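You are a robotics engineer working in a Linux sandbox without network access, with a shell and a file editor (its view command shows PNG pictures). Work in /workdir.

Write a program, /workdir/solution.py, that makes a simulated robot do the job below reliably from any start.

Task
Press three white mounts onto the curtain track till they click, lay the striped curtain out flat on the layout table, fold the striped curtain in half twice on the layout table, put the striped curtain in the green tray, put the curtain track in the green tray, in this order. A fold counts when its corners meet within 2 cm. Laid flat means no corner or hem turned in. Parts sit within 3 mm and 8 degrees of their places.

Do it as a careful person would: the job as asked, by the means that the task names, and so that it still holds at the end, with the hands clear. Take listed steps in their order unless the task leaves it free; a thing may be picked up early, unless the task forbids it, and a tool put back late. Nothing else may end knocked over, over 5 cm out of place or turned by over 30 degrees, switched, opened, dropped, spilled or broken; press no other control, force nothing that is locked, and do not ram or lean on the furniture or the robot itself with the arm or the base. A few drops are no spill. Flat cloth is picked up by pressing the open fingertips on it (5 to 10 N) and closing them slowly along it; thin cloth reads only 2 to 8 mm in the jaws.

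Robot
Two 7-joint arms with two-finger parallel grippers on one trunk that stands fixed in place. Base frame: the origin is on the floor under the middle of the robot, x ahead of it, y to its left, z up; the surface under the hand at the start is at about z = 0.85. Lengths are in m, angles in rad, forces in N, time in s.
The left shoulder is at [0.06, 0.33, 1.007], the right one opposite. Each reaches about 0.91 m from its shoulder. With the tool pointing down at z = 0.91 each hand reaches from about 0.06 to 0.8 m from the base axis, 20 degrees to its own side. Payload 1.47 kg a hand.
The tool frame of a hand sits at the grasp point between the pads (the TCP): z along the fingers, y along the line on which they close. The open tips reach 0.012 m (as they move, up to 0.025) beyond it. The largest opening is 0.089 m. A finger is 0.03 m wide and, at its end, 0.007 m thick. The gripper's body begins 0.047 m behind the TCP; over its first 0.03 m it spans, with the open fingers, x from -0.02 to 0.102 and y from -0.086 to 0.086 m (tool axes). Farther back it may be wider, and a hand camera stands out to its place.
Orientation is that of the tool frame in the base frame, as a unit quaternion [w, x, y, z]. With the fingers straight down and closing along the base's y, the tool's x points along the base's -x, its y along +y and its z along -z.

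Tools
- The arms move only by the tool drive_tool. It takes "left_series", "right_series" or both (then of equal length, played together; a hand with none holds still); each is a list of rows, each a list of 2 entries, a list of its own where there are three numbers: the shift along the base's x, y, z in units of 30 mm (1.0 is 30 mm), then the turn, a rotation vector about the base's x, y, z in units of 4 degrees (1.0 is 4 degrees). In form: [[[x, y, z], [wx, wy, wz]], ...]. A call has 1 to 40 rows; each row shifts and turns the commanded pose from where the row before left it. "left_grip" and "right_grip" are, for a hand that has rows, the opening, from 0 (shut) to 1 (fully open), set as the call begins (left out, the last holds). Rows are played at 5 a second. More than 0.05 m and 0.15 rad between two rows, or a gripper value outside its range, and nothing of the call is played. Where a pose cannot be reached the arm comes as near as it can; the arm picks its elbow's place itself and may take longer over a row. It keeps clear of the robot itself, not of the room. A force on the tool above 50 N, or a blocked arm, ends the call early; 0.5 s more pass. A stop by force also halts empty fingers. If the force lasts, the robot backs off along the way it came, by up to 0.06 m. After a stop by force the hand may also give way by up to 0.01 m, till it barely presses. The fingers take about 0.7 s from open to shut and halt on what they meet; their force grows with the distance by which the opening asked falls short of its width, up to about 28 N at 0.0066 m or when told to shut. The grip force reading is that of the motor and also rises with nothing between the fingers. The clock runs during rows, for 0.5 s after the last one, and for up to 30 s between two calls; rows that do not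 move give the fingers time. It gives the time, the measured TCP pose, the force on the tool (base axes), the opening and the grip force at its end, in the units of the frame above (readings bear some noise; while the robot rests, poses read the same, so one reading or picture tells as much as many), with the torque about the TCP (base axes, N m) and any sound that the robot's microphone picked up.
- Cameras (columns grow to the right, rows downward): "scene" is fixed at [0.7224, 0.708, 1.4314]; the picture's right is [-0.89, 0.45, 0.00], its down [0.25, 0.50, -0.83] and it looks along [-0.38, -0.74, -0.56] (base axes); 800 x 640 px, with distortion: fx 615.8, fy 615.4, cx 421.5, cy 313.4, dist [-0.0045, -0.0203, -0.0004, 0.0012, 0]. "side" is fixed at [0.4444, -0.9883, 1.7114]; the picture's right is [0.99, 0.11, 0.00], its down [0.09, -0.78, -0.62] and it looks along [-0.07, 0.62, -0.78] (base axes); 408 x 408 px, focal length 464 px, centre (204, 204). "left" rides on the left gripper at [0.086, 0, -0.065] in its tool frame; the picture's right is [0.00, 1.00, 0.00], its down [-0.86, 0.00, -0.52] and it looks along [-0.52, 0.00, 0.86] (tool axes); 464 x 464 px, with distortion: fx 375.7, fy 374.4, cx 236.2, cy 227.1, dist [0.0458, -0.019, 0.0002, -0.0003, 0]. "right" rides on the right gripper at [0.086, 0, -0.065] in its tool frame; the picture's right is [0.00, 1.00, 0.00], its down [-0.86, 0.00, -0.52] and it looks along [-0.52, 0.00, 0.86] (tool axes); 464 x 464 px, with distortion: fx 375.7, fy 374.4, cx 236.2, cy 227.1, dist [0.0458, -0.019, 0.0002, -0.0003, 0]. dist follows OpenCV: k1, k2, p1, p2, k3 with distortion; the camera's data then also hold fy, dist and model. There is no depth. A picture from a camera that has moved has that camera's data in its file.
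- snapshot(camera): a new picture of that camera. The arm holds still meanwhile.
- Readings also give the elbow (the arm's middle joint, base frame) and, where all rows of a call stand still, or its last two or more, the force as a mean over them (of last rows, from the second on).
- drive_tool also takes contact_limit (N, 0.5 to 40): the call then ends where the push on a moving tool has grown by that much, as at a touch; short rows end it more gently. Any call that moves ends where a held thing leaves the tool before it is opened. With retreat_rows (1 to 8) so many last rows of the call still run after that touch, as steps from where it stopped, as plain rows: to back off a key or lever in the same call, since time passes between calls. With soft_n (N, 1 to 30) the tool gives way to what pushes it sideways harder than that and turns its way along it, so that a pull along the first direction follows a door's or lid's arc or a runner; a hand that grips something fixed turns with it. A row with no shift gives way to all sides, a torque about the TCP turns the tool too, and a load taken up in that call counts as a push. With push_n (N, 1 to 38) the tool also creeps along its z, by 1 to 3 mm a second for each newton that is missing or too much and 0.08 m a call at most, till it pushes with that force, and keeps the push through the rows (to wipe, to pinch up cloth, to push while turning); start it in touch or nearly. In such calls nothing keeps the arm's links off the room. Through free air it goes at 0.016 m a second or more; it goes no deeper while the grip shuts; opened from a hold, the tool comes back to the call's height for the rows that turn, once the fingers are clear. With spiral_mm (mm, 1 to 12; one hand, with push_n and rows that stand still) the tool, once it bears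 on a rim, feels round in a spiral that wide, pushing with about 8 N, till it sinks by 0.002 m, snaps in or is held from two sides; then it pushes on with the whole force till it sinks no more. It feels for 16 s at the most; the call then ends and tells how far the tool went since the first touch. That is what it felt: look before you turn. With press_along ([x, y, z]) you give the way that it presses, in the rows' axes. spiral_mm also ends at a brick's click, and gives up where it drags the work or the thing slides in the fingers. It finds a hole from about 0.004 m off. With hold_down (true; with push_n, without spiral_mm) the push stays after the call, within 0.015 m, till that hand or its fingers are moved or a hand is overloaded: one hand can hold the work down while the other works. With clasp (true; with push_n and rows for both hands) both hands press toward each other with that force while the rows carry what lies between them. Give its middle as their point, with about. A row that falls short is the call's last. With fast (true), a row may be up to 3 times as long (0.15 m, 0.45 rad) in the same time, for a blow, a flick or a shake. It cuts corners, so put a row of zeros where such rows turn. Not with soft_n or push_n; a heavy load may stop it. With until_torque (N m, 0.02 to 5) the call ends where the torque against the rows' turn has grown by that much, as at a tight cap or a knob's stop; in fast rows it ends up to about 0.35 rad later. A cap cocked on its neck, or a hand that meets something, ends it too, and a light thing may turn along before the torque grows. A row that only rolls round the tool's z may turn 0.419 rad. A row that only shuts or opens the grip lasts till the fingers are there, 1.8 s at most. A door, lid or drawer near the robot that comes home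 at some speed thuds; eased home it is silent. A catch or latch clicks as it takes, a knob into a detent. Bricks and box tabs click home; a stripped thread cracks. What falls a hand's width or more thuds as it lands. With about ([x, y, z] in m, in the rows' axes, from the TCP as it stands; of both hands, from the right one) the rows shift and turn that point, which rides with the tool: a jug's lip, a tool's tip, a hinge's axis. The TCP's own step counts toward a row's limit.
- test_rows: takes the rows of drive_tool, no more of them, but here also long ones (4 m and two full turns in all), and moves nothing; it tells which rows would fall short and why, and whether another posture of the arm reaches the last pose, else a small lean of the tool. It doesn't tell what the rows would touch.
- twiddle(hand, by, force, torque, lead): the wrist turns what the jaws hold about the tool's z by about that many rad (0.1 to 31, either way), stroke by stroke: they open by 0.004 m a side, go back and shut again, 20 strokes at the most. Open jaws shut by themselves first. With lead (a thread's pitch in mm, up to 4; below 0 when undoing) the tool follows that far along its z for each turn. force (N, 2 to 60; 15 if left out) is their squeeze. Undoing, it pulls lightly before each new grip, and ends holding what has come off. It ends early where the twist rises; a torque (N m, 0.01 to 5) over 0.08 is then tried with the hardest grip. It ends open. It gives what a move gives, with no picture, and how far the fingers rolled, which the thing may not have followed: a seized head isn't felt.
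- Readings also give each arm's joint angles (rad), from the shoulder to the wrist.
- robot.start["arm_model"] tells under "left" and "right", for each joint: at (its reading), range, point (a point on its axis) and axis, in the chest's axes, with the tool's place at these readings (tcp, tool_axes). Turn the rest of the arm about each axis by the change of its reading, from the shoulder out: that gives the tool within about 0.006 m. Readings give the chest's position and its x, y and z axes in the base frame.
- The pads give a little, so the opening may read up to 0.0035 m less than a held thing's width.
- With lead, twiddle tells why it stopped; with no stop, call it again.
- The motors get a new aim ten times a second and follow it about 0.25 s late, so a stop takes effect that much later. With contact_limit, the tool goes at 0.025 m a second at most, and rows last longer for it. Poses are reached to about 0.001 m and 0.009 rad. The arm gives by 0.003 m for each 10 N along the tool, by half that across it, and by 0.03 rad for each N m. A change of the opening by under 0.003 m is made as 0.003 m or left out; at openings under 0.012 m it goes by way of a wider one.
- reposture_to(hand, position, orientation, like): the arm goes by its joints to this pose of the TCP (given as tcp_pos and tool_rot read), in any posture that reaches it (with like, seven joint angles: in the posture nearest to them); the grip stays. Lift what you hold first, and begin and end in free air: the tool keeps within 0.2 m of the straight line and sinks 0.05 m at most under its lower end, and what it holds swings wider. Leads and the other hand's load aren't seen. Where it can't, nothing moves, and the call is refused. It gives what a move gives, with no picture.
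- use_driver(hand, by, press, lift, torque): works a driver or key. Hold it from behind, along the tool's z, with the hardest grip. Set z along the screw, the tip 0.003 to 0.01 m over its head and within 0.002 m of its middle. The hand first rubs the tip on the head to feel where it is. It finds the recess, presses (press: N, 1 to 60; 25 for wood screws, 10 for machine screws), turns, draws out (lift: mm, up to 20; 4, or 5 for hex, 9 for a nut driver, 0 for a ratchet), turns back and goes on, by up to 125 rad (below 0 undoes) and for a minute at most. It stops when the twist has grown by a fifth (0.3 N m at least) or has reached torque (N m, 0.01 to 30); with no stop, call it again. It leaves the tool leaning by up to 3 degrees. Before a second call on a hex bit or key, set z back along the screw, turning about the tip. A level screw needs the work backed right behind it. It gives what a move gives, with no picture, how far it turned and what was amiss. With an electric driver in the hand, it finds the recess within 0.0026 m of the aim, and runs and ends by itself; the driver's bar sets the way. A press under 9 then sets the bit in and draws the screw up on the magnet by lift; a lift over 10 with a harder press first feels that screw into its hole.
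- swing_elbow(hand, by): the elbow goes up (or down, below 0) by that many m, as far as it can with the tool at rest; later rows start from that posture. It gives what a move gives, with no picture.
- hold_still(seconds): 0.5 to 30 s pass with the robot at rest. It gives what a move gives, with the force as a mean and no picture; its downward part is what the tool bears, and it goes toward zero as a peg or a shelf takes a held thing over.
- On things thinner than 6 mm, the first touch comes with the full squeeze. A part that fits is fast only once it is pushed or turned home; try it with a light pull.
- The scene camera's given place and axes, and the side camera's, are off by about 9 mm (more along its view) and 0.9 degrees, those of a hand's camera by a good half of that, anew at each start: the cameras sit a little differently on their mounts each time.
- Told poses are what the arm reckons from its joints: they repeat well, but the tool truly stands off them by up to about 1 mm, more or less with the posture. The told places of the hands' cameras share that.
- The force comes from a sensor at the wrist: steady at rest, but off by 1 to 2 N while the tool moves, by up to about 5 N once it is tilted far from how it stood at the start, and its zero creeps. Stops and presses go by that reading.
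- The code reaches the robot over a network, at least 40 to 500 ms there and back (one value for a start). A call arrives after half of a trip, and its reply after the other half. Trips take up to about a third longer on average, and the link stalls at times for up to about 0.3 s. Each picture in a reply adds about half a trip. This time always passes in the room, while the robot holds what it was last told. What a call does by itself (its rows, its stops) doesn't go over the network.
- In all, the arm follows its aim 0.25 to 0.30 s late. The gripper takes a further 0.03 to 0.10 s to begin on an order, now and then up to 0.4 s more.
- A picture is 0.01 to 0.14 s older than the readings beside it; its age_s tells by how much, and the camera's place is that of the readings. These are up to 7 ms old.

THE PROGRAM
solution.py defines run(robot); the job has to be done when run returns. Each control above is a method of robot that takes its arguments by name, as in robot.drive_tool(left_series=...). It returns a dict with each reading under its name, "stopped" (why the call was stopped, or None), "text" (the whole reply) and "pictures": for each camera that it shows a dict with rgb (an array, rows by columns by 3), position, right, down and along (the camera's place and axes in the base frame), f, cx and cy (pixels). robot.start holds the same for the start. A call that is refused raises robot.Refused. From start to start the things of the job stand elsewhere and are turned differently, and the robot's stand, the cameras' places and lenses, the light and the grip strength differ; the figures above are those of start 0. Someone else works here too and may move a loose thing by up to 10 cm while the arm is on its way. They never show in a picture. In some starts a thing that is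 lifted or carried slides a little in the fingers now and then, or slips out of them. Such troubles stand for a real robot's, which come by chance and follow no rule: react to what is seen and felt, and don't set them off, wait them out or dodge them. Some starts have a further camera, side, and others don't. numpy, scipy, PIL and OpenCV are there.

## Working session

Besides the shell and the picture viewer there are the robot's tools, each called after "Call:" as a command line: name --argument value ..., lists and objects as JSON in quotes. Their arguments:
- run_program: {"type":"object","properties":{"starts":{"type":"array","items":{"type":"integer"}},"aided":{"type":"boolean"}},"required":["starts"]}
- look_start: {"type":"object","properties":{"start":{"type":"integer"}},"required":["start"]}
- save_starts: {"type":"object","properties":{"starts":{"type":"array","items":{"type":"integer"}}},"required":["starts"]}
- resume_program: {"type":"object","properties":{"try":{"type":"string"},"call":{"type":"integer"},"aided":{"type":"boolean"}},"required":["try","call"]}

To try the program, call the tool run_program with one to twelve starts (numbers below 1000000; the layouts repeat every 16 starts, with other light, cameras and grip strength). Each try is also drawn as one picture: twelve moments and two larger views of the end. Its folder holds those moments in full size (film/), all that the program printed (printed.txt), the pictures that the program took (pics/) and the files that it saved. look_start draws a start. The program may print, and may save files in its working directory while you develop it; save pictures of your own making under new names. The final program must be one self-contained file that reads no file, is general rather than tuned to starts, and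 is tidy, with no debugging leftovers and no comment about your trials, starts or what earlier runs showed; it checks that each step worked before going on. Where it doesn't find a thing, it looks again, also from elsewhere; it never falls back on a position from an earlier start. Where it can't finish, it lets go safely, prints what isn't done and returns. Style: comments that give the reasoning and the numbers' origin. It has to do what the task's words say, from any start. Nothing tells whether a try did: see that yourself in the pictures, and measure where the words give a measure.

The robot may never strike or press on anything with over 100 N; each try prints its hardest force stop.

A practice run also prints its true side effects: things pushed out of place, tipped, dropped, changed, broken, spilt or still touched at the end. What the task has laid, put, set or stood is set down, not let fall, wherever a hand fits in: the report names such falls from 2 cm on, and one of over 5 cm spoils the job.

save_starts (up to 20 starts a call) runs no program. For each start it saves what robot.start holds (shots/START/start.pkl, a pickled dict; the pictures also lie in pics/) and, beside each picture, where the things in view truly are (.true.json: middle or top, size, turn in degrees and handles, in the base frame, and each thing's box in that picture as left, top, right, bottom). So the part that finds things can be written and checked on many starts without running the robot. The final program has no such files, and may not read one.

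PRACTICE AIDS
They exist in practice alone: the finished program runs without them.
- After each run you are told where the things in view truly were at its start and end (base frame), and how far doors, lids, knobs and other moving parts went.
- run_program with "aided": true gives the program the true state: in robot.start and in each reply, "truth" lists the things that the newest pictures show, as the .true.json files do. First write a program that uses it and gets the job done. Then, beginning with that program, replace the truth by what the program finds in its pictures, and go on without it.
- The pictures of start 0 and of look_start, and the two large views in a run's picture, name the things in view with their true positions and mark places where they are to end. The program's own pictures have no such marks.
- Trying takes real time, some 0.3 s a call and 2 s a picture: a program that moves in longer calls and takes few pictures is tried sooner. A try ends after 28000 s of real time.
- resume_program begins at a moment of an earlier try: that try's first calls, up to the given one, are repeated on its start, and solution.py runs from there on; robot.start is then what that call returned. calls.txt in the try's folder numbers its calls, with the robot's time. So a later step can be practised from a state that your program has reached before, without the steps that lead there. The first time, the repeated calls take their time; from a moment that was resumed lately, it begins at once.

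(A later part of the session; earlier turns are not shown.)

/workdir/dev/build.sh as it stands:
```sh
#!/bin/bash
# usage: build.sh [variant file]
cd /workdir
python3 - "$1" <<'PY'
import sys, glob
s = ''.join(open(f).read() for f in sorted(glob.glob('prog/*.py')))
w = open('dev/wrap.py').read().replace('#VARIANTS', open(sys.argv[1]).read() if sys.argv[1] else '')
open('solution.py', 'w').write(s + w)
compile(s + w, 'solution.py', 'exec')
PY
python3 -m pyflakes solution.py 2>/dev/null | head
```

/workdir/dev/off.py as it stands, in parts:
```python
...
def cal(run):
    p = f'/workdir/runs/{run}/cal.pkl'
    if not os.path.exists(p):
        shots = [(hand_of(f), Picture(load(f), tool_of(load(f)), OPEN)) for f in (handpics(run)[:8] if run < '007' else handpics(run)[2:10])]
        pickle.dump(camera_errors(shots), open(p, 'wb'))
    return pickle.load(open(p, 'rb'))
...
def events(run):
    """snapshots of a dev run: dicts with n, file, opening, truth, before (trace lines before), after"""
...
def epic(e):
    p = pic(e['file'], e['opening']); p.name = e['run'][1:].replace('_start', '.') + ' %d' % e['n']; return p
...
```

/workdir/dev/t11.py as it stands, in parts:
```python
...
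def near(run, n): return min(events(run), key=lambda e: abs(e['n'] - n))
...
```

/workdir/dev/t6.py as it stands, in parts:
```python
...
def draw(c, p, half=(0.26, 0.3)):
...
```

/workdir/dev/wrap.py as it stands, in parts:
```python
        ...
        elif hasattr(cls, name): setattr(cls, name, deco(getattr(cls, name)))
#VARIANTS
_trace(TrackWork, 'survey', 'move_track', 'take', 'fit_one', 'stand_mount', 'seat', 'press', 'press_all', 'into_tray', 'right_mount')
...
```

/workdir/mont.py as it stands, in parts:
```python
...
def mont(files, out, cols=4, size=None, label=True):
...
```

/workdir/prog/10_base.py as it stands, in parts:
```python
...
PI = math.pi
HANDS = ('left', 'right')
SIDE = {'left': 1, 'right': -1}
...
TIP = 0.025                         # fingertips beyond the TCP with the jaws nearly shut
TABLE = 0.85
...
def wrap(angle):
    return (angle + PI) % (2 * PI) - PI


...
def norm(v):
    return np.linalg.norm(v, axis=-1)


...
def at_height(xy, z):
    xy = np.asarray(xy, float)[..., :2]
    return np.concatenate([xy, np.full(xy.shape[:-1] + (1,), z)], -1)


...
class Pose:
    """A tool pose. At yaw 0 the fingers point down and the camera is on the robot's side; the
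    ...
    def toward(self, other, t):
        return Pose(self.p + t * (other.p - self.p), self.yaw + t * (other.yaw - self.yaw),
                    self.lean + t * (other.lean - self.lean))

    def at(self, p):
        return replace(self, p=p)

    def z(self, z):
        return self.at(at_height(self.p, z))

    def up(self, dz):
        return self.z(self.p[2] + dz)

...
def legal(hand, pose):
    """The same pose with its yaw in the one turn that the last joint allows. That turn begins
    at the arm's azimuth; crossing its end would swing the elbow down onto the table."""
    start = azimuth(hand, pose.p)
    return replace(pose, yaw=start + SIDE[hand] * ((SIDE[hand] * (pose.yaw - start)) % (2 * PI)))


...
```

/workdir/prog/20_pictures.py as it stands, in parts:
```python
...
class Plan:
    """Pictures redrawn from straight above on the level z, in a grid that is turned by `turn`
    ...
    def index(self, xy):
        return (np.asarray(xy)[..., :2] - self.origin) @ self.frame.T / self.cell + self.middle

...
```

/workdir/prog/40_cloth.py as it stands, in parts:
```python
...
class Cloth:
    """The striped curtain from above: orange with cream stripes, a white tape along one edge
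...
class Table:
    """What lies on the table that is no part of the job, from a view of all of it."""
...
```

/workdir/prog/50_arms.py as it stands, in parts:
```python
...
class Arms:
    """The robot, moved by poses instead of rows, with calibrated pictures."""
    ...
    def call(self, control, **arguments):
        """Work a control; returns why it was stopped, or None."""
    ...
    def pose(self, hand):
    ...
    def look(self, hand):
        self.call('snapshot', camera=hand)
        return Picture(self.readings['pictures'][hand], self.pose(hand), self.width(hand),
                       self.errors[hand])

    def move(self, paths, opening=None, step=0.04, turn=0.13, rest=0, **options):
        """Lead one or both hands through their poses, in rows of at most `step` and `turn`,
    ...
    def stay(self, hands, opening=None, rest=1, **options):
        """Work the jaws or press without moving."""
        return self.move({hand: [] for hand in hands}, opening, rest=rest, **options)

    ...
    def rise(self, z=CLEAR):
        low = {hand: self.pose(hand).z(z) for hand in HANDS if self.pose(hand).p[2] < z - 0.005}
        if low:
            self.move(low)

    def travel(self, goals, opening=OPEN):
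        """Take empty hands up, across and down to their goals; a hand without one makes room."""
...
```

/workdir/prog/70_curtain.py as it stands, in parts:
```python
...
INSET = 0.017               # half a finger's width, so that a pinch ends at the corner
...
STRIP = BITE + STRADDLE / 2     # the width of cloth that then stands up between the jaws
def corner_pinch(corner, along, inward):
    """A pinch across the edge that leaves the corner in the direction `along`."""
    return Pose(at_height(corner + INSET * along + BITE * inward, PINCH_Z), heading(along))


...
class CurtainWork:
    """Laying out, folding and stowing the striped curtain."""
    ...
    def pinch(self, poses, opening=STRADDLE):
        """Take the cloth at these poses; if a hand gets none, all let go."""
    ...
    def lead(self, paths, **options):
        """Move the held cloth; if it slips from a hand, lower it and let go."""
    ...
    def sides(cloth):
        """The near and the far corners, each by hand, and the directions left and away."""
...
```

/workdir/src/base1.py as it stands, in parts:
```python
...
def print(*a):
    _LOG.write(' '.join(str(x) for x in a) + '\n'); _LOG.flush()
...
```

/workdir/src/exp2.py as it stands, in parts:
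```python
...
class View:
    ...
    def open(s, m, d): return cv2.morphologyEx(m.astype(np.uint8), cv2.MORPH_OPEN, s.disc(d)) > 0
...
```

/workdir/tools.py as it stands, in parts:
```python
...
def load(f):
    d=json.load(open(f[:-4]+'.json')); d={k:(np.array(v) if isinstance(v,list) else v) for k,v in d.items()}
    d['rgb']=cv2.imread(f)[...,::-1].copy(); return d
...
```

```bash
cd /workdir && cat dev/off.py dev/ls.py dev/t10.py dev/t12.py dev/t6.py; ls runs; ls runs/007_start10 | head; python3 dev/ls.py 007_start10 -c | cut -c1-260 | head -120
```

```text
# offline helpers: load saved pictures as Picture objects
import sys, glob, os, json, re, pickle, time, ast
sys.path.insert(0, '/workdir')
for _f in sorted(glob.glob('/workdir/prog/*.py')): exec(compile(open(_f).read(), _f, 'exec'))
from tools import load, tag, highs
from mont import mont
def tool_of(d):
    r, dn, al = (np.array(d[k], float) for k in ('right', 'down', 'along'))
    x = -0.857 * dn - 0.515 * al; z = -0.515 * dn + 0.857 * al
    p = d['position'] - 0.086 * x + 0.065 * z
    n = math.hypot(z[0], z[1]); lean = z[:2] / max(n, 1e-9) * math.atan2(n, -z[2])
    F = Pose(p, 0, lean).axes().T @ np.array([x, r, z]).T
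    return Pose(p, -math.atan2(F[1, 0], F[0, 0]), lean)
def hand_of(f): return 'right' if 'right' in os.path.basename(f) else 'left'
def handpics(run): return [f for f in sorted(glob.glob(f'/workdir/runs/{run}/pics/*.png')) if re.search('left|right', os.path.basename(f))]
_cal = {}
def cal(run):
    p = f'/workdir/runs/{run}/cal.pkl'
    if not os.path.exists(p):
        shots = [(hand_of(f), Picture(load(f), tool_of(load(f)), OPEN)) for f in (handpics(run)[:8] if run < '007' else handpics(run)[2:10])]
        pickle.dump(camera_errors(shots), open(p, 'wb'))
    return pickle.load(open(p, 'rb'))
def pic(f, opening=OPEN):
    run = f.split('/')[-3]; d = load(f); P = Picture(d, tool_of(d), opening, cal(run)[hand_of(f)]); P.rgb = d['rgb']; P.name = run[2:].replace('_start', '.') + ' ' + os.path.basename(f)[:5]
    return P
def plan_rgb(plan, pics, z):
    out = np.zeros(plan.seen.shape + (3,), np.uint8); best = np.full(plan.seen.shape, np.inf)
    for p in pics:
        uv = p.pixel(at_height(plan.xy, z)).astype(np.float32); off = norm(plan.xy - p.position[:2])
        use = (cv2.remap(p.clear(), uv[..., 0], uv[..., 1], cv2.INTER_NEAREST) > 0) & (off < best); best[use] = off[use]
        out[use] = cv2.remap(p.rgb[..., ::-1].copy(), uv[..., 0], uv[..., 1], cv2.INTER_CUBIC)[use]
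    return out
def px(plan, xy): return tuple(int(v) for v in np.round(plan.index(xy)[::-1]))
def flip(im): return np.ascontiguousarray(im[::-1, ::-1])
def truth(n):
    T = {}
    for f in glob.glob(f'/workdir/shots/{n % 16}/pics/*.true.json'):
        d = json.load(open(f)); d = d if isinstance(d, list) else d.get('things', d)
        for t in d: T[(t['name'], str(t.get('centre', t.get('top'))))] = t
    return list(T.values())

def events(run):
    """snapshots of a dev run: dicts with n, file, opening, truth, before (trace lines before), after"""
    files = [f for f in handpics(run) if not os.path.basename(f).startswith('000')]; out = []; w = {'l': OPEN, 'r': OPEN}; stage = []; cur = None
    for l in open(f'/workdir/runs/{run}/log.txt'):
        m = re.match(r'\[(\d+) (\w+)', l)
        if m:
            cur = None
            for h in ('left', 'right'):
                g = re.search(h + r"_grip': ([\d.]+)", l)
                if g: w[h[0]] = float(g.group(1)) * OPEN
            for h, v in re.findall(r'\| ([lr]) \[[^\]]*\] F\[[^\]]*\] w([\d.]+)', l): w[h] = float(v)
            if m.group(2) == 'snaps' and 'scene' not in l:
                f = files[len(out)]; cur = dict(n=int(m.group(1)), file=f, opening=w[hand_of(f)[0]], after=[], stage=stage[-1] if stage else '', run=run, mounts=[], track=None, curtain=None); out.append(cur)
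        elif l.startswith('   T curtain'):
            if cur: cur['curtain'] = np.array(ast.literal_eval(l[l.index('[['):l.index(']]') + 2]))
        elif l.startswith('   T'):
            for name, c, y, t in re.findall(r'(track|mount) (\[[^\]]*\]) y(\S+) t(\d+)', l) if cur else []:
                v = (np.array(ast.literal_eval(c)), math.radians(float(y)), int(t))
                if name == 'track': cur['track'] = v
                else: cur['mounts'].append(v)
        else:
            if l.startswith('>') and not l.startswith('> find'): stage.append(l.split()[1])
            if cur: cur['after'].append(l.strip())
    return out
def epic(e):
    p = pic(e['file'], e['opening']); p.name = e['run'][1:].replace('_start', '.') + ' %d' % e['n']; return p
def runs(*prefixes): return [os.path.basename(r) for p in prefixes for r in sorted(glob.glob(f'/workdir/runs/{p}_start*'), key=lambda r: int(r.split('start')[-1]))]
def nums(l): return np.array([float(x) for x in re.findall(r'-?\d+\.\d*(?:e-?\d+)?', l)])
# compact log: ls.py run [from_call to_call] ; flags: -a all calls, -c curtain truth only
import sys, re
args = [a for a in sys.argv[1:] if not a.startswith('-')]; fl = ''.join(a for a in sys.argv[1:] if a.startswith('-'))
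lo, hi = (int(args[1]), int(args[2])) if len(args) > 2 else (0, 9999)
n = 0; last = {}
def short(l):
    l = re.sub(r'array\(|np\.float64\(|Pose\(p=|Track\(centre=|\)|lean=|angle=|\'', '', l)
    l = re.sub(r'(\d\.\d{4})\d+', r'\1', l); l = re.sub(r'\[-?0\.,? +-?0\.\]', '', l)
    l = re.sub(r'stopped in row \d+ \((\w)\w+ hand: ', r'STOP \1 ', l); l = l.replace('the force on the tool changed by as much as was asked; the c', 'touch').replace('the force on the tool changed by as much as was asked; the', 'touch')
    l = re.sub(r' real \d+', '', l); l = re.sub(r'(left|right)_grip', 'g', l); l = re.sub(r' +', ' ', l).replace('0.', '.').replace(', ', ' ')
    return l
for l in open(f'/workdir/runs/{args[0]}/log.txt'):
    l = l.rstrip()
    m = re.match(r'\[(\d+) ', l)
    if m: n = int(m.group(1))
    if l.startswith('   T'):
        key = 'c' if 'T curtain' in l else 'm'
        v = [float(x) for x in re.findall(r'-?\d+\.\d+', re.sub(r'y-?[\d.]+', '', l))] + [int(t) / 5000 for t in re.findall(r' t(\d+);', l)]
        if key in last and len(last[key]) == len(v) and max([abs(a - b) for a, b in zip(v, last[key])] + [0]) < 0.0025: continue
        if 'a' not in fl and not pending: continue
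        last[key] = v
        if lo <= n <= hi and not ('c' in fl and key == 'm') and not ('m' in fl and key == 'c'): print('  ', short(re.sub(r' y-?[\d.]+ t0;', ';', l).replace('mount ', '')))
        continue
    if m:
        pending = 'snaps' in l or 'stopped' in l or 'heard' in l
        if 'a' not in fl and not ('heard' in l or ('stopped' in l and 'changed by as much' not in l)): continue
        l = re.sub(r'\| [lr] \[[^\]]*, 1\.\d+\] F\[[^\]]*\] w[\d.]+ gf[0-4]\.\d', '', l)
    if l.startswith(('> survey', '> find', '> look', '< take True', '< pinch True', 'PRESSVAR', '< seat True')): continue
    if lo <= n <= hi: print(f'{n}' if not m else '', short(l)[:330])
from off import *
ims = []; k = 0
for run in runs('007'):
    for e in events(run):
        st = [l for l in e['after'] if l.startswith('> find_stud')]
        if not st: continue
        p = epic(e); v = nums(st[0]); tr = Track(v[:2], v[2]); num = int(st[0].split()[-1])
        T = Track(e['track'][0][:2], e['track'][1]); ts = min((T.stud(k) for k in (-1, 0, 1)), key=lambda s: norm(s - tr.stud(num)))
        tm = max(e['mounts'], key=lambda m: m[0][2])[0]
        s = find_stud(p, tr, num); d = find_held_mount(p, 0.007)
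        es = None if s is None else ((s - ts) * 1000).round(1); ed = None if d is None else ((d - tm[:2]) * 1000).round(1)
        bad = s is None or d is None or norm(es) > 2.5 or norm(ed) > 2.5
        print(p.name, 'stud', es, 'dot', ed, 'tcp', ((p.tool.p - tm) * 1000).round(1), '*' if bad else '')
        if bad:
            im = p.rgb[..., ::-1].copy()
            for xy, z, c in ((s, TRACK_TOP, (0, 0, 255)), (d, p.tool.p[2] - 0.007, (0, 255, 0))):
                if xy is not None: cv2.drawMarker(im, tuple(p.pixel(at_height(xy, z)).round().astype(int).tolist()), c, 0, 7)
            ims.append(tag(im[130:464, 90:380].copy(), p.name))
mont(ims[:15], '/workdir/view/m.png', 5)
from off import *
ims = []
for run in runs('007'):
    done = []
    for e in events(run):
        p = None
        for c, y, t in e['mounts']:
            if t > 30 and c[2] < 0.866:
                p = p or epic(e); u, v = p.pixel(c); d = norm(p.position - c)
                if 25 < u < 440 and 25 < v < 440 and p.clear()[int(v), int(u)] and sum(norm(c - q) < 0.01 and abs(d - dd) < 0.1 for q, dd in done) < 1:
                    done.append((c, d)); s = int(375 * 0.1 / d)
                    ims.append(tag(cv2.resize(cv2.getRectSubPix(p.rgb[..., ::-1].copy(), (s, s), (u, v)), (200, 200), interpolation=cv2.INTER_CUBIC), p.name + ' t%d' % t))
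print(len(ims)); mont(ims[:24], '/workdir/view/m.png', 8)
from off import *
def draw(c, p, half=(0.26, 0.3)):
    if not c.found: return np.zeros((260, 300, 3), np.uint8)
    plan = c.plan; im = plan_rgb(plan, p, 0.852)
    for m, col in ((c.body, (0, 255, 0)), (c.tape, (255, 0, 0)), (c.hem, (255, 0, 255))): cv2.drawContours(im, cv2.findContours(m.astype(np.uint8), cv2.RETR_LIST, 1)[0], -1, col, 1)
    for k in c.corners():
        cv2.circle(im, px(plan, k.xy), 9, (0, 255, 255) if k.tape is None else (255, 255, 0), 3)
        for e in k.edges: cv2.line(im, px(plan, k.xy), px(plan, k.xy + 0.05 * e), (0, 0, 0), 2)
    for e in c.tape_ends() or []: cv2.circle(im, px(plan, e), 4, (0, 0, 255), -1)
    o = cv2.getRectSubPix(im, (int(half[1] * 2000), int(half[0] * 2000)), tuple(float(v) for v in px(plan, c.centre)))
    return tag(cv2.resize(flip(o), None, fx=0.53, fy=0.53, interpolation=cv2.INTER_AREA), p[0].name + ' flaw %.0f rag %.0f' % (c.flaw() * 1000, c.quadrangle()[1] * 1000))
if __name__ == '__main__':
    ims = []
    for n in sys.argv[1:]:
        run = f'005_start{n}'; H = highs(run); table = Table([pic(f) for f in H[:2]]); table.marks &= norm(table.plan.xy - [truth(int(n))[[t["name"] for t in truth(int(n))].index("layout table")]["top"][:2]]) < 0.1
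        for f in H[3:7]:
            p = pic(f); t = time.time(); c = Cloth([p], p.position, table); ims.append(draw(c, [p]))
    print(time.time() - t); mont(ims, "/workdir/view/m.png", 4)
002_start0
003_start12
003_start4
004_start0
004_start1
004_start10
004_start13
004_start14
004_start2
004_start3
004_start5
004_start9
005_start0
005_start1
005_start11
005_start12
005_start13
005_start14
005_start15
005_start2
005_start4
005_start6
005_start7
005_start8
006_start0
007_start0
007_start1
007_start10
007_start11
007_start2
007_start3
007_start4
007_start5
007_start6
007_start7
007_start8
007_start9
008_start11
009_start0
009_start1
009_start2
cal.pkl
calls.txt
film
film.png
log.txt
pics
printed.txt
solution.py
    T curtain [[.441 .374 .851] [.349 .249 .851] [.572 .192 .851] [.522 .348 .851]] top .917 open .26
14 < scene [ .658  -.1465] .2411 loose [[ .5732 -.012 ] [.6971 .0565] [.6151 .2484]] bare [-1 0 1] edge .25
14 > move_track [ .48 -.12] .2617
17 > take right [ .6921 -.1376 .8785] yaw=-2.9009 .018
29 < scene [ .4824 -.119 ] .2619 loose [[.6973 .0565] [ .5734 -.0119] [.6154 .2483]] bare [-1 0 1] edge .25
29 > fit_one
32 > take left [.6155 .2488 .879 ] yaw=2.8797 .026
35 > seat left [.6155 .2489 .879 ] yaw=2.8829 [ . -.]
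36 < find_held_mount [.6149 .249 ]
38 < find_stud [ .3722 -.1472]
38 < find_held_mount [ .3648 -.1252]
42 > press left [ .3721 -.1478 .891 ] yaw=1.8289 
 [44 drive l1 {push_n: 25 spiral_mm: 3} t=51] STOP l it sank and bears again or is held from two sides; the comm the left tool went since the first touch: [.0006 -.0002 -.0058] heard: snap | l [.3734 -.1485 .8911] F[-.4 .5 1.4] w.0256 gf28.0 
44 PRESSRESULT 2 1
51 < scene [ .4836 -.1203] .2668 loose [[ .5733 -.0119] [.6973 .0566]] bare [0 1] edge .25
51 > fit_one
54 > take right [ .5735 -.0126 .879 ] yaw=-2.6179 .026
57 > seat right [ .5732 -.0123 .8794] yaw=-2.6132 [.0028 .0049]
58 < find_held_mount [ .5726 -.0119]
60 < find_stud [ .4839 -.1193]
60 < find_held_mount [ .4894 -.1443]
64 > press right [ .4849 -.1196 .8914] yaw=-1.3054 
 [66 drive r1 {push_n: 25 spiral_mm: 3} t=78] STOP r it sank and bears again or is held from two sides; the com the right tool went since the first touch: [.0004 -.0004 -.0054] heard: snap | r [.4859 -.1202 .8909] F[-1.2 -1.1 4.5] w.0256 gf27.8
66 PRESSRESULT 2 1
73 < scene [ .484  -.1196] .2674 loose [[.6973 .0566]] bare [1] edge .25
73 > fit_one
77 > take left [.6976 .0572 .879 ] yaw=2.6179 .026
82 > seat left [.6976 .0575 .8787] yaw=2.6196 [-.003  -.0033]
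83 < find_held_mount [.6973 .0576]
85 < find_stud [ .5959 -.0878]
85 < find_held_mount [ .588 -.0643]
88 > press left [ .5959 -.0878 .8907] yaw=1.8417 
 [91 drive l5 {push_n: 25} t=122] heard: snap | l [.5979 -.0912 .8903] F[-3.8 6.1 23.0] w.0256 gf27.5
91 PRESSRESULT 2 1
98 < scene [ .4857 -.1218] .2515 loose [] bare [] edge .25
98 > move_track [ .74 -.41] 1.5707
101 > take right [ .447  -.131  .8785] yaw=-2.8910 .018
113 < scene [ .7394 -.4056] 1.5785 loose [] bare [] edge .25
113 > lay_flat
115 < cloth flaw inf rag .029 box [[.524 .085] [.583 .207] [.45 .407] [.34 .276]] corners []
115 > drag
115 > pinch {left: [.5517 .1439 .879 ] yaw=1.5707 } .035
    T curtain [[.405 .205 .851] [.367 .081 .851] [.493 -.158 .856] [.643 .064 .851]] top .887 open .46
127 < cloth flaw inf rag .021 box [[.369 .016] [.449 -.228] [.636 .084] [.385 .216]] corners [([.641 .064] 1 ([.405 .206] None]
127 > lay {left: [.4161 .1907 .879 ] yaw=2.5163  right: [.6251 .0706 .879 ] yaw=-3.8597 } {left: 1.5707 right: -4.7123} .32
127 > pinch {left: [.4161 .1907 .879 ] yaw=2.5163  right: [.6251 .0706 .879 ] yaw=-3.8597 }
    T curtain [[.691 .159 .851] [.285 .147 .851] [.283 -.179 .853] [.686 -.165 .851]] top .863 open .96
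142 < cloth flaw inf rag .005 box [[.279 -.179] [.689 -.164] [.692 .161] [.284 .149]] corners [([.284 -.179] 0 ([.287 .15] None]
142 > lay {left: [.2918 .1328 .879 ] yaw=4.6486  right: [ .2883 -.1621 .879 ] yaw=-4.6130 } {left: 4.7123 right: -4.7123} .32
142 > pinch {left: [.2918 .1328 .879 ] yaw=4.6486  right: [ .2883 -.1621 .879 ] yaw=-4.6130 }
    T curtain [[.292 .182 .859] [.683 .158 .863] [.68 -.161 .86] [.292 -.153 .863]] top .863 open .97
156 < cloth flaw inf rag .006 box [[.284 -.152] [.692 -.163] [.693 .165] [.288 .182]] corners [([.288 -.152] 0 ([.686 .164] None]
156 > lay {left: [ .301 -.136 .879] yaw=3.1144  right: [ .67  -.146 .879] yaw=-3.1686 } {left: 1.5707 right: -4.7123} .4
156 > pinch {left: [ .301 -.136 .879] yaw=3.1144  right: [ .67  -.146 .879] yaw=-3.1686 }
    T curtain [[.264 .225 .907] [.285 -.161 .88] [.25 -.209 1.185] [.249 .196 1.184]] top 1.186 open .09
    T curtain [[.585 .259 .851] [.424 -.082 .851] [.693 -.102 .876] [.607 .214 .867]] top .914 open .56
170 < cloth flaw inf rag .030 box [[.409 -.089] [.741 -.115] [.613 .221] [.495 .254]] corners [([.422 -.082] None ([.588 .259] None]
170 > lay {left: [.5863 .24  .879 ] yaw=4.9759  right: [ .4289 -.0663 .879 ] yaw=-4.7582 } {left: 4.7123 right: -4.7123} .4
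170 > pinch {left: [.5863 .24  .879 ] yaw=4.9759  right: [ .4289 -.0663 .879 ] yaw=-4.7582 }
    T curtain [[.25 .197 1.174] [.249 -.193 1.174] [.25 -.196 .865] [.251 .193 .903]] top 1.186 open .1
    T curtain [[.666 .183 .851] [.661 -.187 .86] [.34 -.206 .862] [.371 .194 .863]] top .875 open .87
184 < cloth flaw inf rag .014 box [[.33 -.209] [.666 -.204] [.648 .167] [.363 .199]] corners [([.662 -.2] None ([.368 .193] 0]
184 > lay {left: [.383 .178 .879] yaw=4.6301  right: [ .353 -.186 .879] yaw=-4.7946 } {left: 4.7123 right: -4.7123} .4
184 > pinch {left: [.383 .178 .879] yaw=4.6301  right: [ .353 -.186 .879] yaw=-4.7946 }
    T curtain [[.239 .209 .879] [.272 -.181 .878] [.25 -.207 1.187] [.249 .196 1.185]] top 1.188 open .07
    T curtain [[.344 .213 .851] [.339 -.192 .851] [.647 -.206 .865] [.662 .191 .861]] top .866 open .93
198 < cloth flaw inf rag .012 box [[.335 -.204] [.651 -.203] [.666 .198] [.345 .213]] corners [([.341 -.201] None ([.666 .188] 1 ([.345 .214] None]
198 > lay {left: [.3499 .1964 .879 ] yaw=4.6454  right: [ .3433 -.1848 .879 ] yaw=-4.4848 } {left: 4.7123 right: -4.7123} .4
198 > pinch {left: [.3499 .1964 .879 ] yaw=4.6454  right: [ .3433 -.1848 .879 ] yaw=-4.4848 }
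    T curtain [[.656 .199 .863] [.651 -.189 .861] [.332 -.214 .852] [.333 .195 .861]] top .863 open .97
212 < cloth flaw .014 rag .006 box [[.329 -.214] [.657 -.205] [.658 .201] [.331 .201]] corners [([.332 -.217] 1 ([.655 -.203] None ([.658 .198] None ([.331 .193] 0]
212 < cloth flaw .014 rag .006 box [[.329 -.214] [.657 -.205] [.658 .201] [.331 .201]] corners [([.332 -.217] 1 ([.655 -.203] None ([.658 .198] None ([.331 .193] 0]
212 > fold
212 > pinch {left: [.6523 .184  .879 ] yaw=-1.5756  right: [ .6507 -.1877 .879 ] yaw=1.5659 }
    T curtain [[.355 .186 .879] [.358 -.191 .873] [.346 -.214 .851] [.358 .196 .852]] top .879 open .46
222 < cloth flaw inf rag .004 box [[.344 -.217] [.498 -.214] [.498 .197] [.351 .197]] corners [([.355 .195] None]
222 > turn
222 > pinch {left: [.3564 .1796 .879 ] yaw=-1.5798  right: [ .3497 -.1996 .879 ] yaw=4.7033 }
    T curtain [[.701 -.031 .855] [.311 -.039 .861] [.291 -.086 .853] [.538 .227 .856]] top .878 open .52
234 < cloth flaw inf rag .033 box [[.284 -.058] [.724 -.019] [.592 .234] [.298 .028]] corners [([.702 -.031] None ([.536 .227] 0]
234 > fold
234 > pinch {left: [.5915 .2158 .879 ] yaw=-1.2343  right: [ .7128 -.0049 .879 ] yaw=1.9072 }
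239 < pinch False
242 < cloth flaw inf rag .033 box [[.285 -.058] [.725 -.019] [.591 .234] [.299 .028]] corners [([.702 -.031] None ([.537 .227] 0]
242 > into_tray
244 < find_tray ([ .484 -.48 ] .0
244 > pinch {right: [ .5027 -.0328 .879 ] yaw=-2.8019 }
252 < into_tray [ .484 -.375] .0
252 > into_tray [ .484 -.375] .0
    T curtain [[.616 -.449 .855] [.419 -.425 .855] [.278 -.287 .851] [.653 -.332 .851]] top .901 open .54
254 > move_track [ .484 -.375] .0 .854
260 > move_track [ .484 -.375] .0 .854
266 > move_track [ .484 -.375] .0 .854
273 > move_track [ .484 -.375] .0 .854
280 > move_track [ .484 -.375] .0 .854
287 > move_track [ .484 -.375] .0 .854
290 > take right [ .7387 -.3664 .8785] yaw=-4.7030 .018
    T curtain [[.62 -.444 .855] [.415 -.422 .855] [.266 -.305 .857] [.588 -.301 .851]] top .899 open .49
301 END cpu 2.8128
```

```bash
cd /workdir && cat > dev/t13.py <<'EOF'
# cloth looks of a dev run
from t6 import *
def looks(run):
    E = events(run); sv = [e for e in E if any(l.startswith('< scene') for l in e['after'])][-1 if 0 else 0]
    i = E.index(sv); table = Table([epic(E[i-1]), epic(sv)])
    for e in E:
        if any(l.startswith('< cloth') for l in e['after']):
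            p = epic(e); yield e, p, Cloth([p], p.position, table)
if __name__ == '__main__':
    ims = []
    for run in sys.argv[1:]:
        for e, p, c in looks(run): ims.append(draw(c, [p]))
    print(len(ims)); mont(ims, '/workdir/view/m.png', 5)
EOF
cd dev && python3 t13.py 007_start10 007_start6; cat ../mont.py; python3 ls.py 007_start6 -c | sed -n '/lay_flat/,$p' | cut -c1-230 | head -60
```

```text
19
import sys, cv2, numpy as np, os
def mont(files, out, cols=4, size=None, label=True):
    ims=[cv2.imread(f) if isinstance(f,str) else f for f in files]
    if size: ims=[cv2.resize(i,(size,int(size*i.shape[0]/i.shape[1])),interpolation=cv2.INTER_AREA) for i in ims]
    h=max(i.shape[0] for i in ims); w=max(i.shape[1] for i in ims)
    cols=min(cols,len(ims)); rows=(len(ims)+cols-1)//cols
    W=np.zeros((rows*h,cols*w,3),np.uint8)
    for k,i in enumerate(ims):
        y,x=(k//cols)*h,(k%cols)*w
        W[y:y+i.shape[0],x:x+i.shape[1]]=i
        if label and isinstance(files[k],str):
            t=os.path.basename(files[k])[:-4]
            cv2.putText(W,t,(x+3,y+14),0,0.45,(0,0,0),3); cv2.putText(W,t,(x+3,y+14),0,0.45,(255,255,0),1)
    cv2.imwrite(out,W)
if __name__=='__main__':
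    mont(sys.argv[4:],sys.argv[1],int(sys.argv[2]),int(sys.argv[3]) or None)
144 > lay_flat
146 < cloth flaw inf rag .021 box [[.287 .28] [.476 .213] [.489 .427] [.281 .471]] corners []
146 > drag
146 > pinch {left: [.4619 .2462 .879 ] yaw=1.5707 } .035
    T curtain [[.314 .192 .851] [.315 .054 .851] [.492 -.148 .861] [.607 .085 .851]] top .89 open .51
158 < cloth flaw inf rag .013 box [[.338 -.031] [.465 -.231] [.613 .103] [.309 .203]] corners [([.608 .086] 1 ([.318 .189] None ([.307 .141] None]
158 > lay {left: [.333  .1789 .879 ] yaw=2.8896  right: [.5905 .0895 .879 ] yaw=-3.7174 } {left: 1.5707 right: -4.7123} .32
158 > pinch {left: [.333  .1789 .879 ] yaw=2.8896  right: [.5905 .0895 .879 ] yaw=-3.7174 }
    T curtain [[.685 .165 .854] [.293 .125 .851] [.335 -.182 .851] [.686 -.163 .851]] top .866 open .9
172 < cloth flaw inf rag .012 box [[.313 -.18] [.692 -.163] [.689 .165] [.307 .141]] corners []
172 > lay {left: [ .327 -.164 .879] yaw=3.1880  right: [ .671 -.148 .879] yaw=-3.0951 } {left: 1.5707 right: -4.7123} .4
172 > pinch {left: [ .327 -.164 .879] yaw=3.1880  right: [ .671 -.148 .879] yaw=-3.0951 }
    T curtain [[.258 -.196 .861] [.252 .19 .872] [.249 .169 1.174] [.249 -.19 1.184]] top 1.186 open .07
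    T curtain [[.327 -.195 .86] [.349 .209 .855] [.641 .167 .862] [.651 -.188 .861]] top .875 open .91
187 < cloth flaw inf rag .008 box [[.324 -.197] [.652 -.198] [.669 .175] [.344 .203]] corners [([.326 -.198] None ([.658 -.187] 0 ([.348 .208] None]
187 > lay {left: [.3513 .1903 .879 ] yaw=4.5370  right: [ .3325 -.1805 .879 ] yaw=-4.7649 } {left: 4.7123 right: -4.7123} .4
187 > pinch {left: [.3513 .1903 .879 ] yaw=4.5370  right: [ .3325 -.1805 .879 ] yaw=-4.7649 }
    T curtain [[.66 -.2 .862] [.647 .206 .851] [.317 .202 .851] [.335 -.202 .851]] top .865 open .97
201 < cloth flaw .013 rag .007 box [[.332 -.208] [.656 -.201] [.646 .208] [.313 .202]] corners [([.33 -.197] 1 ([.659 -.201] None ([.646 .207] None ([.315 .201] 0]
201 < cloth flaw .013 rag .007 box [[.332 -.208] [.656 -.201] [.646 .208] [.313 .202]] corners [([.33 -.197] 1 ([.659 -.201] None ([.646 .207] None ([.315 .201] 0]
201 > fold
201 > pinch {left: [.6402 .1908 .879 ] yaw=-1.5347  right: [ .6494 -.1841 .879 ] yaw=1.6068 }
    T curtain [[.393 -.195 .873] [.344 .201 .856] [.334 .202 .851] [.358 -.204 .851]] top .873 open .45
211 < cloth flaw inf rag .006 box [[.348 -.206] [.486 -.209] [.483 .209] [.327 .203]] corners [([.327 .204] None]
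211 > turn
211 > pinch {left: [.3331 .1858 .879 ] yaw=-1.5409  right: [ .3533 -.1891 .879 ] yaw=4.7422 }
    T curtain [[.261 -.002 .851] [.664 -.009 .852] [.5 .244 .851] [.277 -.06 .864]] top .883 open .52
222 < cloth flaw inf rag .044 box [[.245 -.046] [.699 -.002] [.548 .249] [.265 .033]] corners [([.281 -.066] 0 ([.671 -.01] None ([.499 .247] 0]
222 > fold
222 > pinch {left: [.5483 .2313 .879 ] yaw=-1.1914  right: [.6876 .0115 .879 ] yaw=1.9501 }
227 < pinch False
230 < cloth flaw inf rag .044 box [[.245 -.046] [.699 -.002] [.548 .249] [.266 .032]] corners [([.282 -.065] 0 ([.672 -.01] None ([.499 .247] 0]
230 > into_tray
233 < find_tray ([ .386 -.431] .0
233 > pinch {right: [ .4702 -.0186 .879 ] yaw=-2.7613 }
240 < pinch False
240 < into_tray [ .386 -.326] .0
240 > into_tray [ .386 -.326] .0
    T curtain [[.271 -.007 .852] [.665 -.008 .851] [.5 .244 .851] [.283 -.065 .864]] top .882 open .51
242 > move_track [ .386 -.326] .0 .854
248 > move_track [ .386 -.326] .0 .854
254 > move_track [ .386 -.326] .0 .854
260 > move_track [ .386 -.326] .0 .854
266 > move_track [ .386 -.326] .0 .854
272 > move_track [ .386 -.326] .0 .854
277 END cpu 22.1671
```

View /workdir/view/m.png

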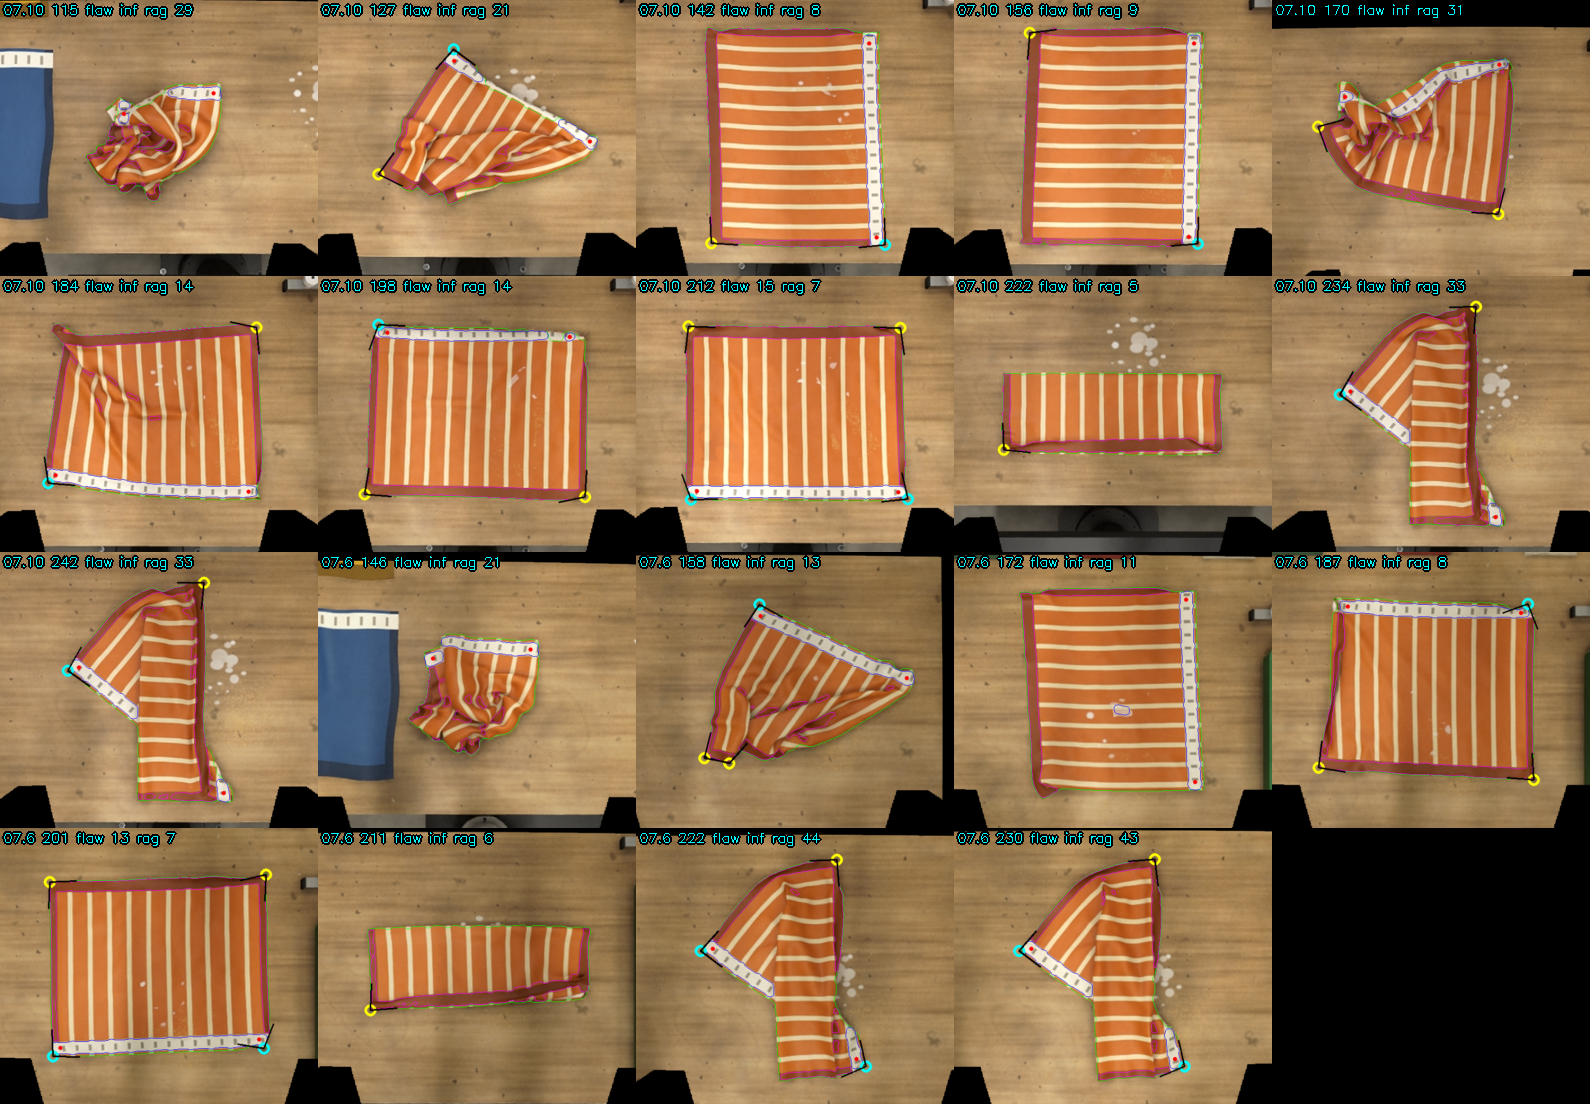

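```bash
cd /workdir && tail -30 runs/008_start11/solution.py | cut -c1-200; grep -n "^\[21[0-3] " runs/007_start10/log.txt | cut -c1-150; sed -n 210,214p runs/007_start10/calls.txt | cut -c1-150; grep -n "^\[21[3-9] \|^\[22[0-9] " runs/007_start10/log.txt | cut -c1-330
```

```text
                self.release(['right'], 0.04)
        return Track(centre + 0.105 * across, angle)


# ---------------------------------------------------------------------------------- the job

def run(robot):
    arms = Arms(robot)
    try:
        arms.calibrate()
        track = TrackWork(arms)
        curtain = CurtainWork(arms, track.park_track())
        place = curtain.into_tray(curtain.fold_twice(curtain.lay_flat()))
        track.into_tray(place)
        print('Done.')
    except GiveUp as trouble:
        print(f'Not done: {trouble}.')
    arms.travel({})
def run(robot):
    a = Arms(robot); h = 'right'
    def show(t=''): print(t, a.readings[h + '_tcp_pos'], a.readings[h + '_joint angles'], a.readings[h + '_elbow'], a.readings['stopped'])
    show('start')
    print([j['range'] for j in robot.start.get('arm_model', {}).get(h, {}).get('joints', [])])
    print(robot.test_rows(right_series=[[[0.26, 0.8, 0], [0, 0, 0]], [[0, 0, -1], [0, 0, 0]]])['text'][:600])
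    g = a.pose(h).at([0.6518, 0.001, 0.902])
    a.move({h: g}); show('1')
    a.stay([h], rest=10); show('stay')
    a.move({h: g}); show('2')
    a.call('swing_elbow', hand=h, by=0.1); show('swing')
    a.move({h: g}); show('3')
725:[210 drive l2 r2 {} t=329 real 1]  
728:[211 drive l9 r9 {'fast': True, 'left_grip': 1.0, 'right_grip': 1.0} t=332 real 4]  
731:[212 snaps  {'camera': 'left'} t=332 real 1]  
738:[213 drive l9 r9 {'fast': True, 'left_grip': 0.45, 'right_grip': 0.45} t=335 real 4]  
210 329.1 s drive_tool
211 331.9 s drive_tool
212 331.9 s snapshot
213 335.4 s drive_tool
214 337.2 s drive_tool
738:[213 drive l9 r9 {'fast': True, 'left_grip': 0.45, 'right_grip': 0.45} t=335 real 4]  
741:[214 drive l2 r2 {} t=337 real 2]   | l [0.6521, 0.184, 0.9436] F[0.3, 0.0, -0.3] w0.0396 gf0.0 | r [0.6504, -0.1878, 0.9453] F[0.3, -0.5, 0.2] w0.04 gf0.0
744:[215 drive l3 r3 {} t=338 real 3]   | l [0.6525, 0.1834, 0.8792] F[0.2, 0.1, 0.0] w0.0396 gf0.1 | r [0.6511, -0.1882, 0.8788] F[0.5, -1.2, 0.1] w0.04 gf0.1
747:[216 drive l2 r2 {'push_n': 7} t=339 real 3]   | l [0.6531, 0.1831, 0.8752] F[0.4, 0.6, 3.2] w0.0396 gf0.6 | r [0.6509, -0.1875, 0.8751] F[-0.5, -0.3, 4.3] w0.0404 gf0.8
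750:[217 drive l1 r1 {'push_n': 7, 'left_grip': 0.0, 'right_grip': 0.0} t=341 real 7]   | l [0.6531, 0.183, 0.8762] F[-0.2, 1.2, 7.6] w0.0064 gf28.3 | r [0.6515, -0.1876, 0.8756] F[-0.1, -0.4, 7.2] w0.002 gf27.7
754:[218 drive l20 r20 {} t=346 real 20]   | l [0.3511, 0.184, 0.881] F[0.6, -1.6, 5.4] w0.002 gf28.0 | r [0.3476, -0.1964, 0.8787] F[-0.3, 1.3, 1.7] w0.002 gf27.7
757:[219 drive l1 r1 {'left_grip': 0.79, 'right_grip': 0.79} t=348 real 11]   | l [0.351, 0.1835, 0.8815] F[0.3, 0.2, -0.2] w0.0705 gf0.0 | r [0.347, -0.1967, 0.8784] F[-0.1, -0.4, 0.1] w0.0699 gf0.0
760:[220 drive l3 r3 {} t=349 real 6]  
764:[221 drive l7 r7 {'fast': True, 'left_grip': 1.0, 'right_grip': 1.0} t=351 real 5]  
767:[222 snaps  {'camera': 'left'} t=351 real 1]  
773:[223 drive l7 r7 {'fast': True, 'left_grip': 0.45, 'right_grip': 0.45} t=354 real 4]  
776:[224 swing  {'hand': 'right', 'by': 0.15} t=355 real 2]  
779:[225 drive l2 r2 {} t=356 real 1]   | l [0.3563, 0.1795, 0.945] F[0.5, 0.2, -0.1] w0.0404 gf0.1 | r [0.3497, -0.2004, 0.9448] F[0.0, -0.4, 0.2] w0.04 gf0.2
782:[226 drive l3 r3 {} t=358 real 4]   | l [0.356, 0.1803, 0.8787] F[0.6, 0.6, -0.5] w0.0404 gf0.0 | r [0.3501, -0.1989, 0.8788] F[-0.2, -0.7, 0.1] w0.04 gf0.0
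785:[227 drive l2 r2 {'push_n': 7} t=359 real 6]   | l [0.357, 0.1794, 0.8759] F[0.4, 1.2, 5.1] w0.0404 gf0.3 | r [0.3508, -0.199, 0.8751] F[-0.4, -1.4, 4.3] w0.04 gf0.6
788:[228 drive l1 r1 {'push_n': 7, 'left_grip': 0.0, 'right_grip': 0.0} t=360 real 8]   | l [0.3584, 0.1791, 0.8764] F[2.1, -0.3, 7.2] w0.002 gf27.6 | r [0.3511, -0.1985, 0.876] F[0.5, -0.9, 5.8] w0.0016 gf27.9
792:[229 drive l32 r32 {} t=368 real 50]   | l [0.6872, -0.0102, 0.8802] F[-0.2, 0.4, 0.4] w0.002 gf28.4 | r [0.3085, -0.0124, 0.8789] F[0.6, -0.8, 0.3] w0.0016 gf27.6
```

```bash
cd /workdir/dev && cat > mk_state.py <<'EOF'
# save cal + table of a dev run for resumed experiments
from off import *
for run in sys.argv[1:]:
    E = events(run); svs = [e for e in E if any(l.startswith('< scene') for l in e['after'])]
    lf = [e for e in svs if any('lay_flat' in l for l in e['after'])]; sv = (lf or svs)[0]
    i = E.index(sv); table = Table([epic(E[i-1]), epic(sv)])
    d = dict(table.__dict__); d['plan'] = table.plan.__dict__
    pickle.dump((cal(run), d), open(f'/workdir/runs/{run}/state.pkl', 'wb'))
EOF
python3 mk_state.py 007_start10 007_start6
python3 - <<'EOF'
s = open('/workdir/dev/wrap.py').read()
s = s.replace("#VARIANTS", '''def resumed(robot, name):
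    import pickle
    errors, d = pickle.load(open(f'/workdir/runs/{name}/state.pkl', 'rb'))
    table = Table.__new__(Table); table.__dict__.update(d); table.plan = Plan.__new__(Plan); table.plan.__dict__.update(d['plan'])
    arms = Arms(robot); arms.errors = errors; arms.clicks = 3
    if 'left_tcp_pos' not in arms.readings: arms.call('hold_still', seconds=0.5)
    return arms, table
def see(arms, text=''):
    arms.call('snapshot', camera='scene')
    for t in arms.readings.get('truth') or []:
        if t['name'] == 'striped curtain': print(text, t['own_corners'], t['top_z'], t['lies_open']); return np.array(t['own_corners'])
#VARIANTS''')
open('/workdir/dev/wrap.py', 'w').write(s)
EOF
cat > var2.py <<'EOF'
def run(robot):
    arms, table = resumed(robot, '007_start10'); W = CurtainWork(arms, table); W.near = np.array([0.5, 0])
    c = see(arms, 'start')
    arms.call('hold_still', seconds=5); see(arms, 'waited')
    # press on far-left corner; sweep near-left corner
    p = Pose([0.652, 0.195, 0.90], -PI / 2); arms.travel({'left': p.z(0.945)}, 0)
    arms.move({'left': legal('left', p.z(0.88))}); arms.stay(['left'], rest=3, push_n=6); arms.rise(); see(arms, 'pressed far-left')
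    p = Pose([0.375, 0.185, 0.90], -PI / 2); arms.travel({'left': p.z(0.945)}, 0)
    p = legal('left', p.z(0.8795)); arms.move({'left': p}); arms.move({'left': p.at([0.31, 0.185, 0.8795])}, step=0.015); arms.rise(); see(arms, 'swept near-left')
    cloth = W.look(); near, far, left, away = W.sides(cloth)
    poses = {hand: corner_pinch(far[hand], -SIDE[hand] * left, -away) for hand in HANDS}
    W.pinch(poses)
    paths = {}
    for hand in HANDS:
        start = arms.pose(hand)
        goal = near[hand] - SIDE[hand] * INSET * left + STRIP * away
        end = start.at(at_height(goal, TABLE + 0.010 + TIP))
        paths[hand] = [start.toward(end, (1 - math.cos(t)) / 2).up(norm(far[hand] - near[hand]) / 3 * math.sin(t)) for t in np.linspace(0, PI, 11)[1:]]
    W.lead(paths); see(arms, 'held')
    arms.stay(HANDS, 0.02); see(arms, 'opened')
    for k in range(4):
        arms.move({h: arms.pose(h).at(at_height(arms.pose(h).p[:2] - 0.012 * away, 0.882)) for h in HANDS}, step=0.012); see(arms, 'swept')
    arms.rise(); see(arms, 'risen'); W.look()
EOF
./build.sh dev/var2.py
```

```text
(no output)
```

Call:
resume_program --try "007_start10" --call 212 --aided true

```text
start 10: the program ran to its end; ended at 378 s after 38 calls; force stops 0; side effects: none; picture: runs/010_start10/film.png
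truly, at the start (base frame, m): curtain track middle [0.658, -0.145, 0.86], turned -166.0 degrees; track mount middle [0.698, 0.057, 0.861], turned -150.0 degrees; track mount middle [0.616, 0.248, 0.861], turned 143.0 degrees; track mount middle [0.574, -0.012, 0.861], turned -86.0 degrees; striped curtain middle [0.457, 0.256, 0.868], its own corners [[0.441, 0.374, 0.851], [0.349, 0.249, 0.851], [0.572, 0.192, 0.851], [0.522, 0.348, 0.851]], 26% lying open; layout table top [0.54, -0.1, 0.85], turned -90.0 degrees; green tray top [0.485, -0.48, 0.854], turned -90.0 degrees
truly, at the end (base frame, m): curtain track middle [0.74, -0.405, 0.86], turned -90.0 degrees; track mount middle [0.739, -0.29, 0.873], turned -120.0 degrees; track mount middle [0.74, -0.52, 0.873], turned 159.0 degrees; track mount middle [0.74, -0.405, 0.873], turned 64.0 degrees; striped curtain middle [0.414, -0.003, 0.852], its own corners [[0.322, 0.2, 0.851], [0.328, -0.194, 0.851], [0.345, -0.209, 0.851], [0.347, 0.2, 0.853]], 53% lying open; layout table top [0.54, -0.1, 0.85], turned -90.0 degrees; green tray top [0.485, -0.48, 0.854], turned -90.0 degrees; kit tray middle [0.485, -0.48, 0.867], turned -90.0 degrees
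start [[0.656, 0.199, 0.863], [0.651, -0.189, 0.861], [0.332, -0.214, 0.852], [0.333, 0.195, 0.861]] 0.863 0.97
waited [[0.656, 0.199, 0.863], [0.651, -0.189, 0.861], [0.332, -0.214, 0.852], [0.333, 0.195, 0.861]] 0.863 0.97
pressed far-left [[0.657, 0.202, 0.854], [0.652, -0.19, 0.861], [0.332, -0.214, 0.852], [0.332, 0.195, 0.861]] 0.863 0.97
swept near-left [[0.657, 0.202, 0.854], [0.652, -0.19, 0.861], [0.332, -0.214, 0.851], [0.327, 0.197, 0.858]] 0.863 0.97
held [[0.354, 0.202, 0.856], [0.355, -0.193, 0.872], [0.348, -0.213, 0.851], [0.349, 0.201, 0.852]] 0.875 0.46
opened [[0.349, 0.193, 0.882], [0.35, -0.187, 0.876], [0.346, -0.209, 0.851], [0.347, 0.2, 0.855]] 0.882 0.52
swept [[0.333, 0.196, 0.875], [0.336, -0.191, 0.869], [0.345, -0.209, 0.851], [0.347, 0.2, 0.855]] 0.875 0.52
swept [[0.323, 0.2, 0.853], [0.329, -0.193, 0.852], [0.345, -0.209, 0.851], [0.347, 0.2, 0.853]] 0.861 0.53
swept [[0.323, 0.2, 0.851], [0.328, -0.193, 0.85], [0.345, -0.209, 0.851], [0.347, 0.2, 0.852]] 0.861 0.53
swept [[0.322, 0.2, 0.851], [0.331, -0.193, 0.851], [0.345, -0.209, 0.851], [0.347, 0.2, 0.853]] 0.861 0.53
risen [[0.322, 0.2, 0.851], [0.328, -0.194, 0.851], [0.345, -0.209, 0.851], [0.347, 0.2, 0.853]] 0.861 0.53
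```

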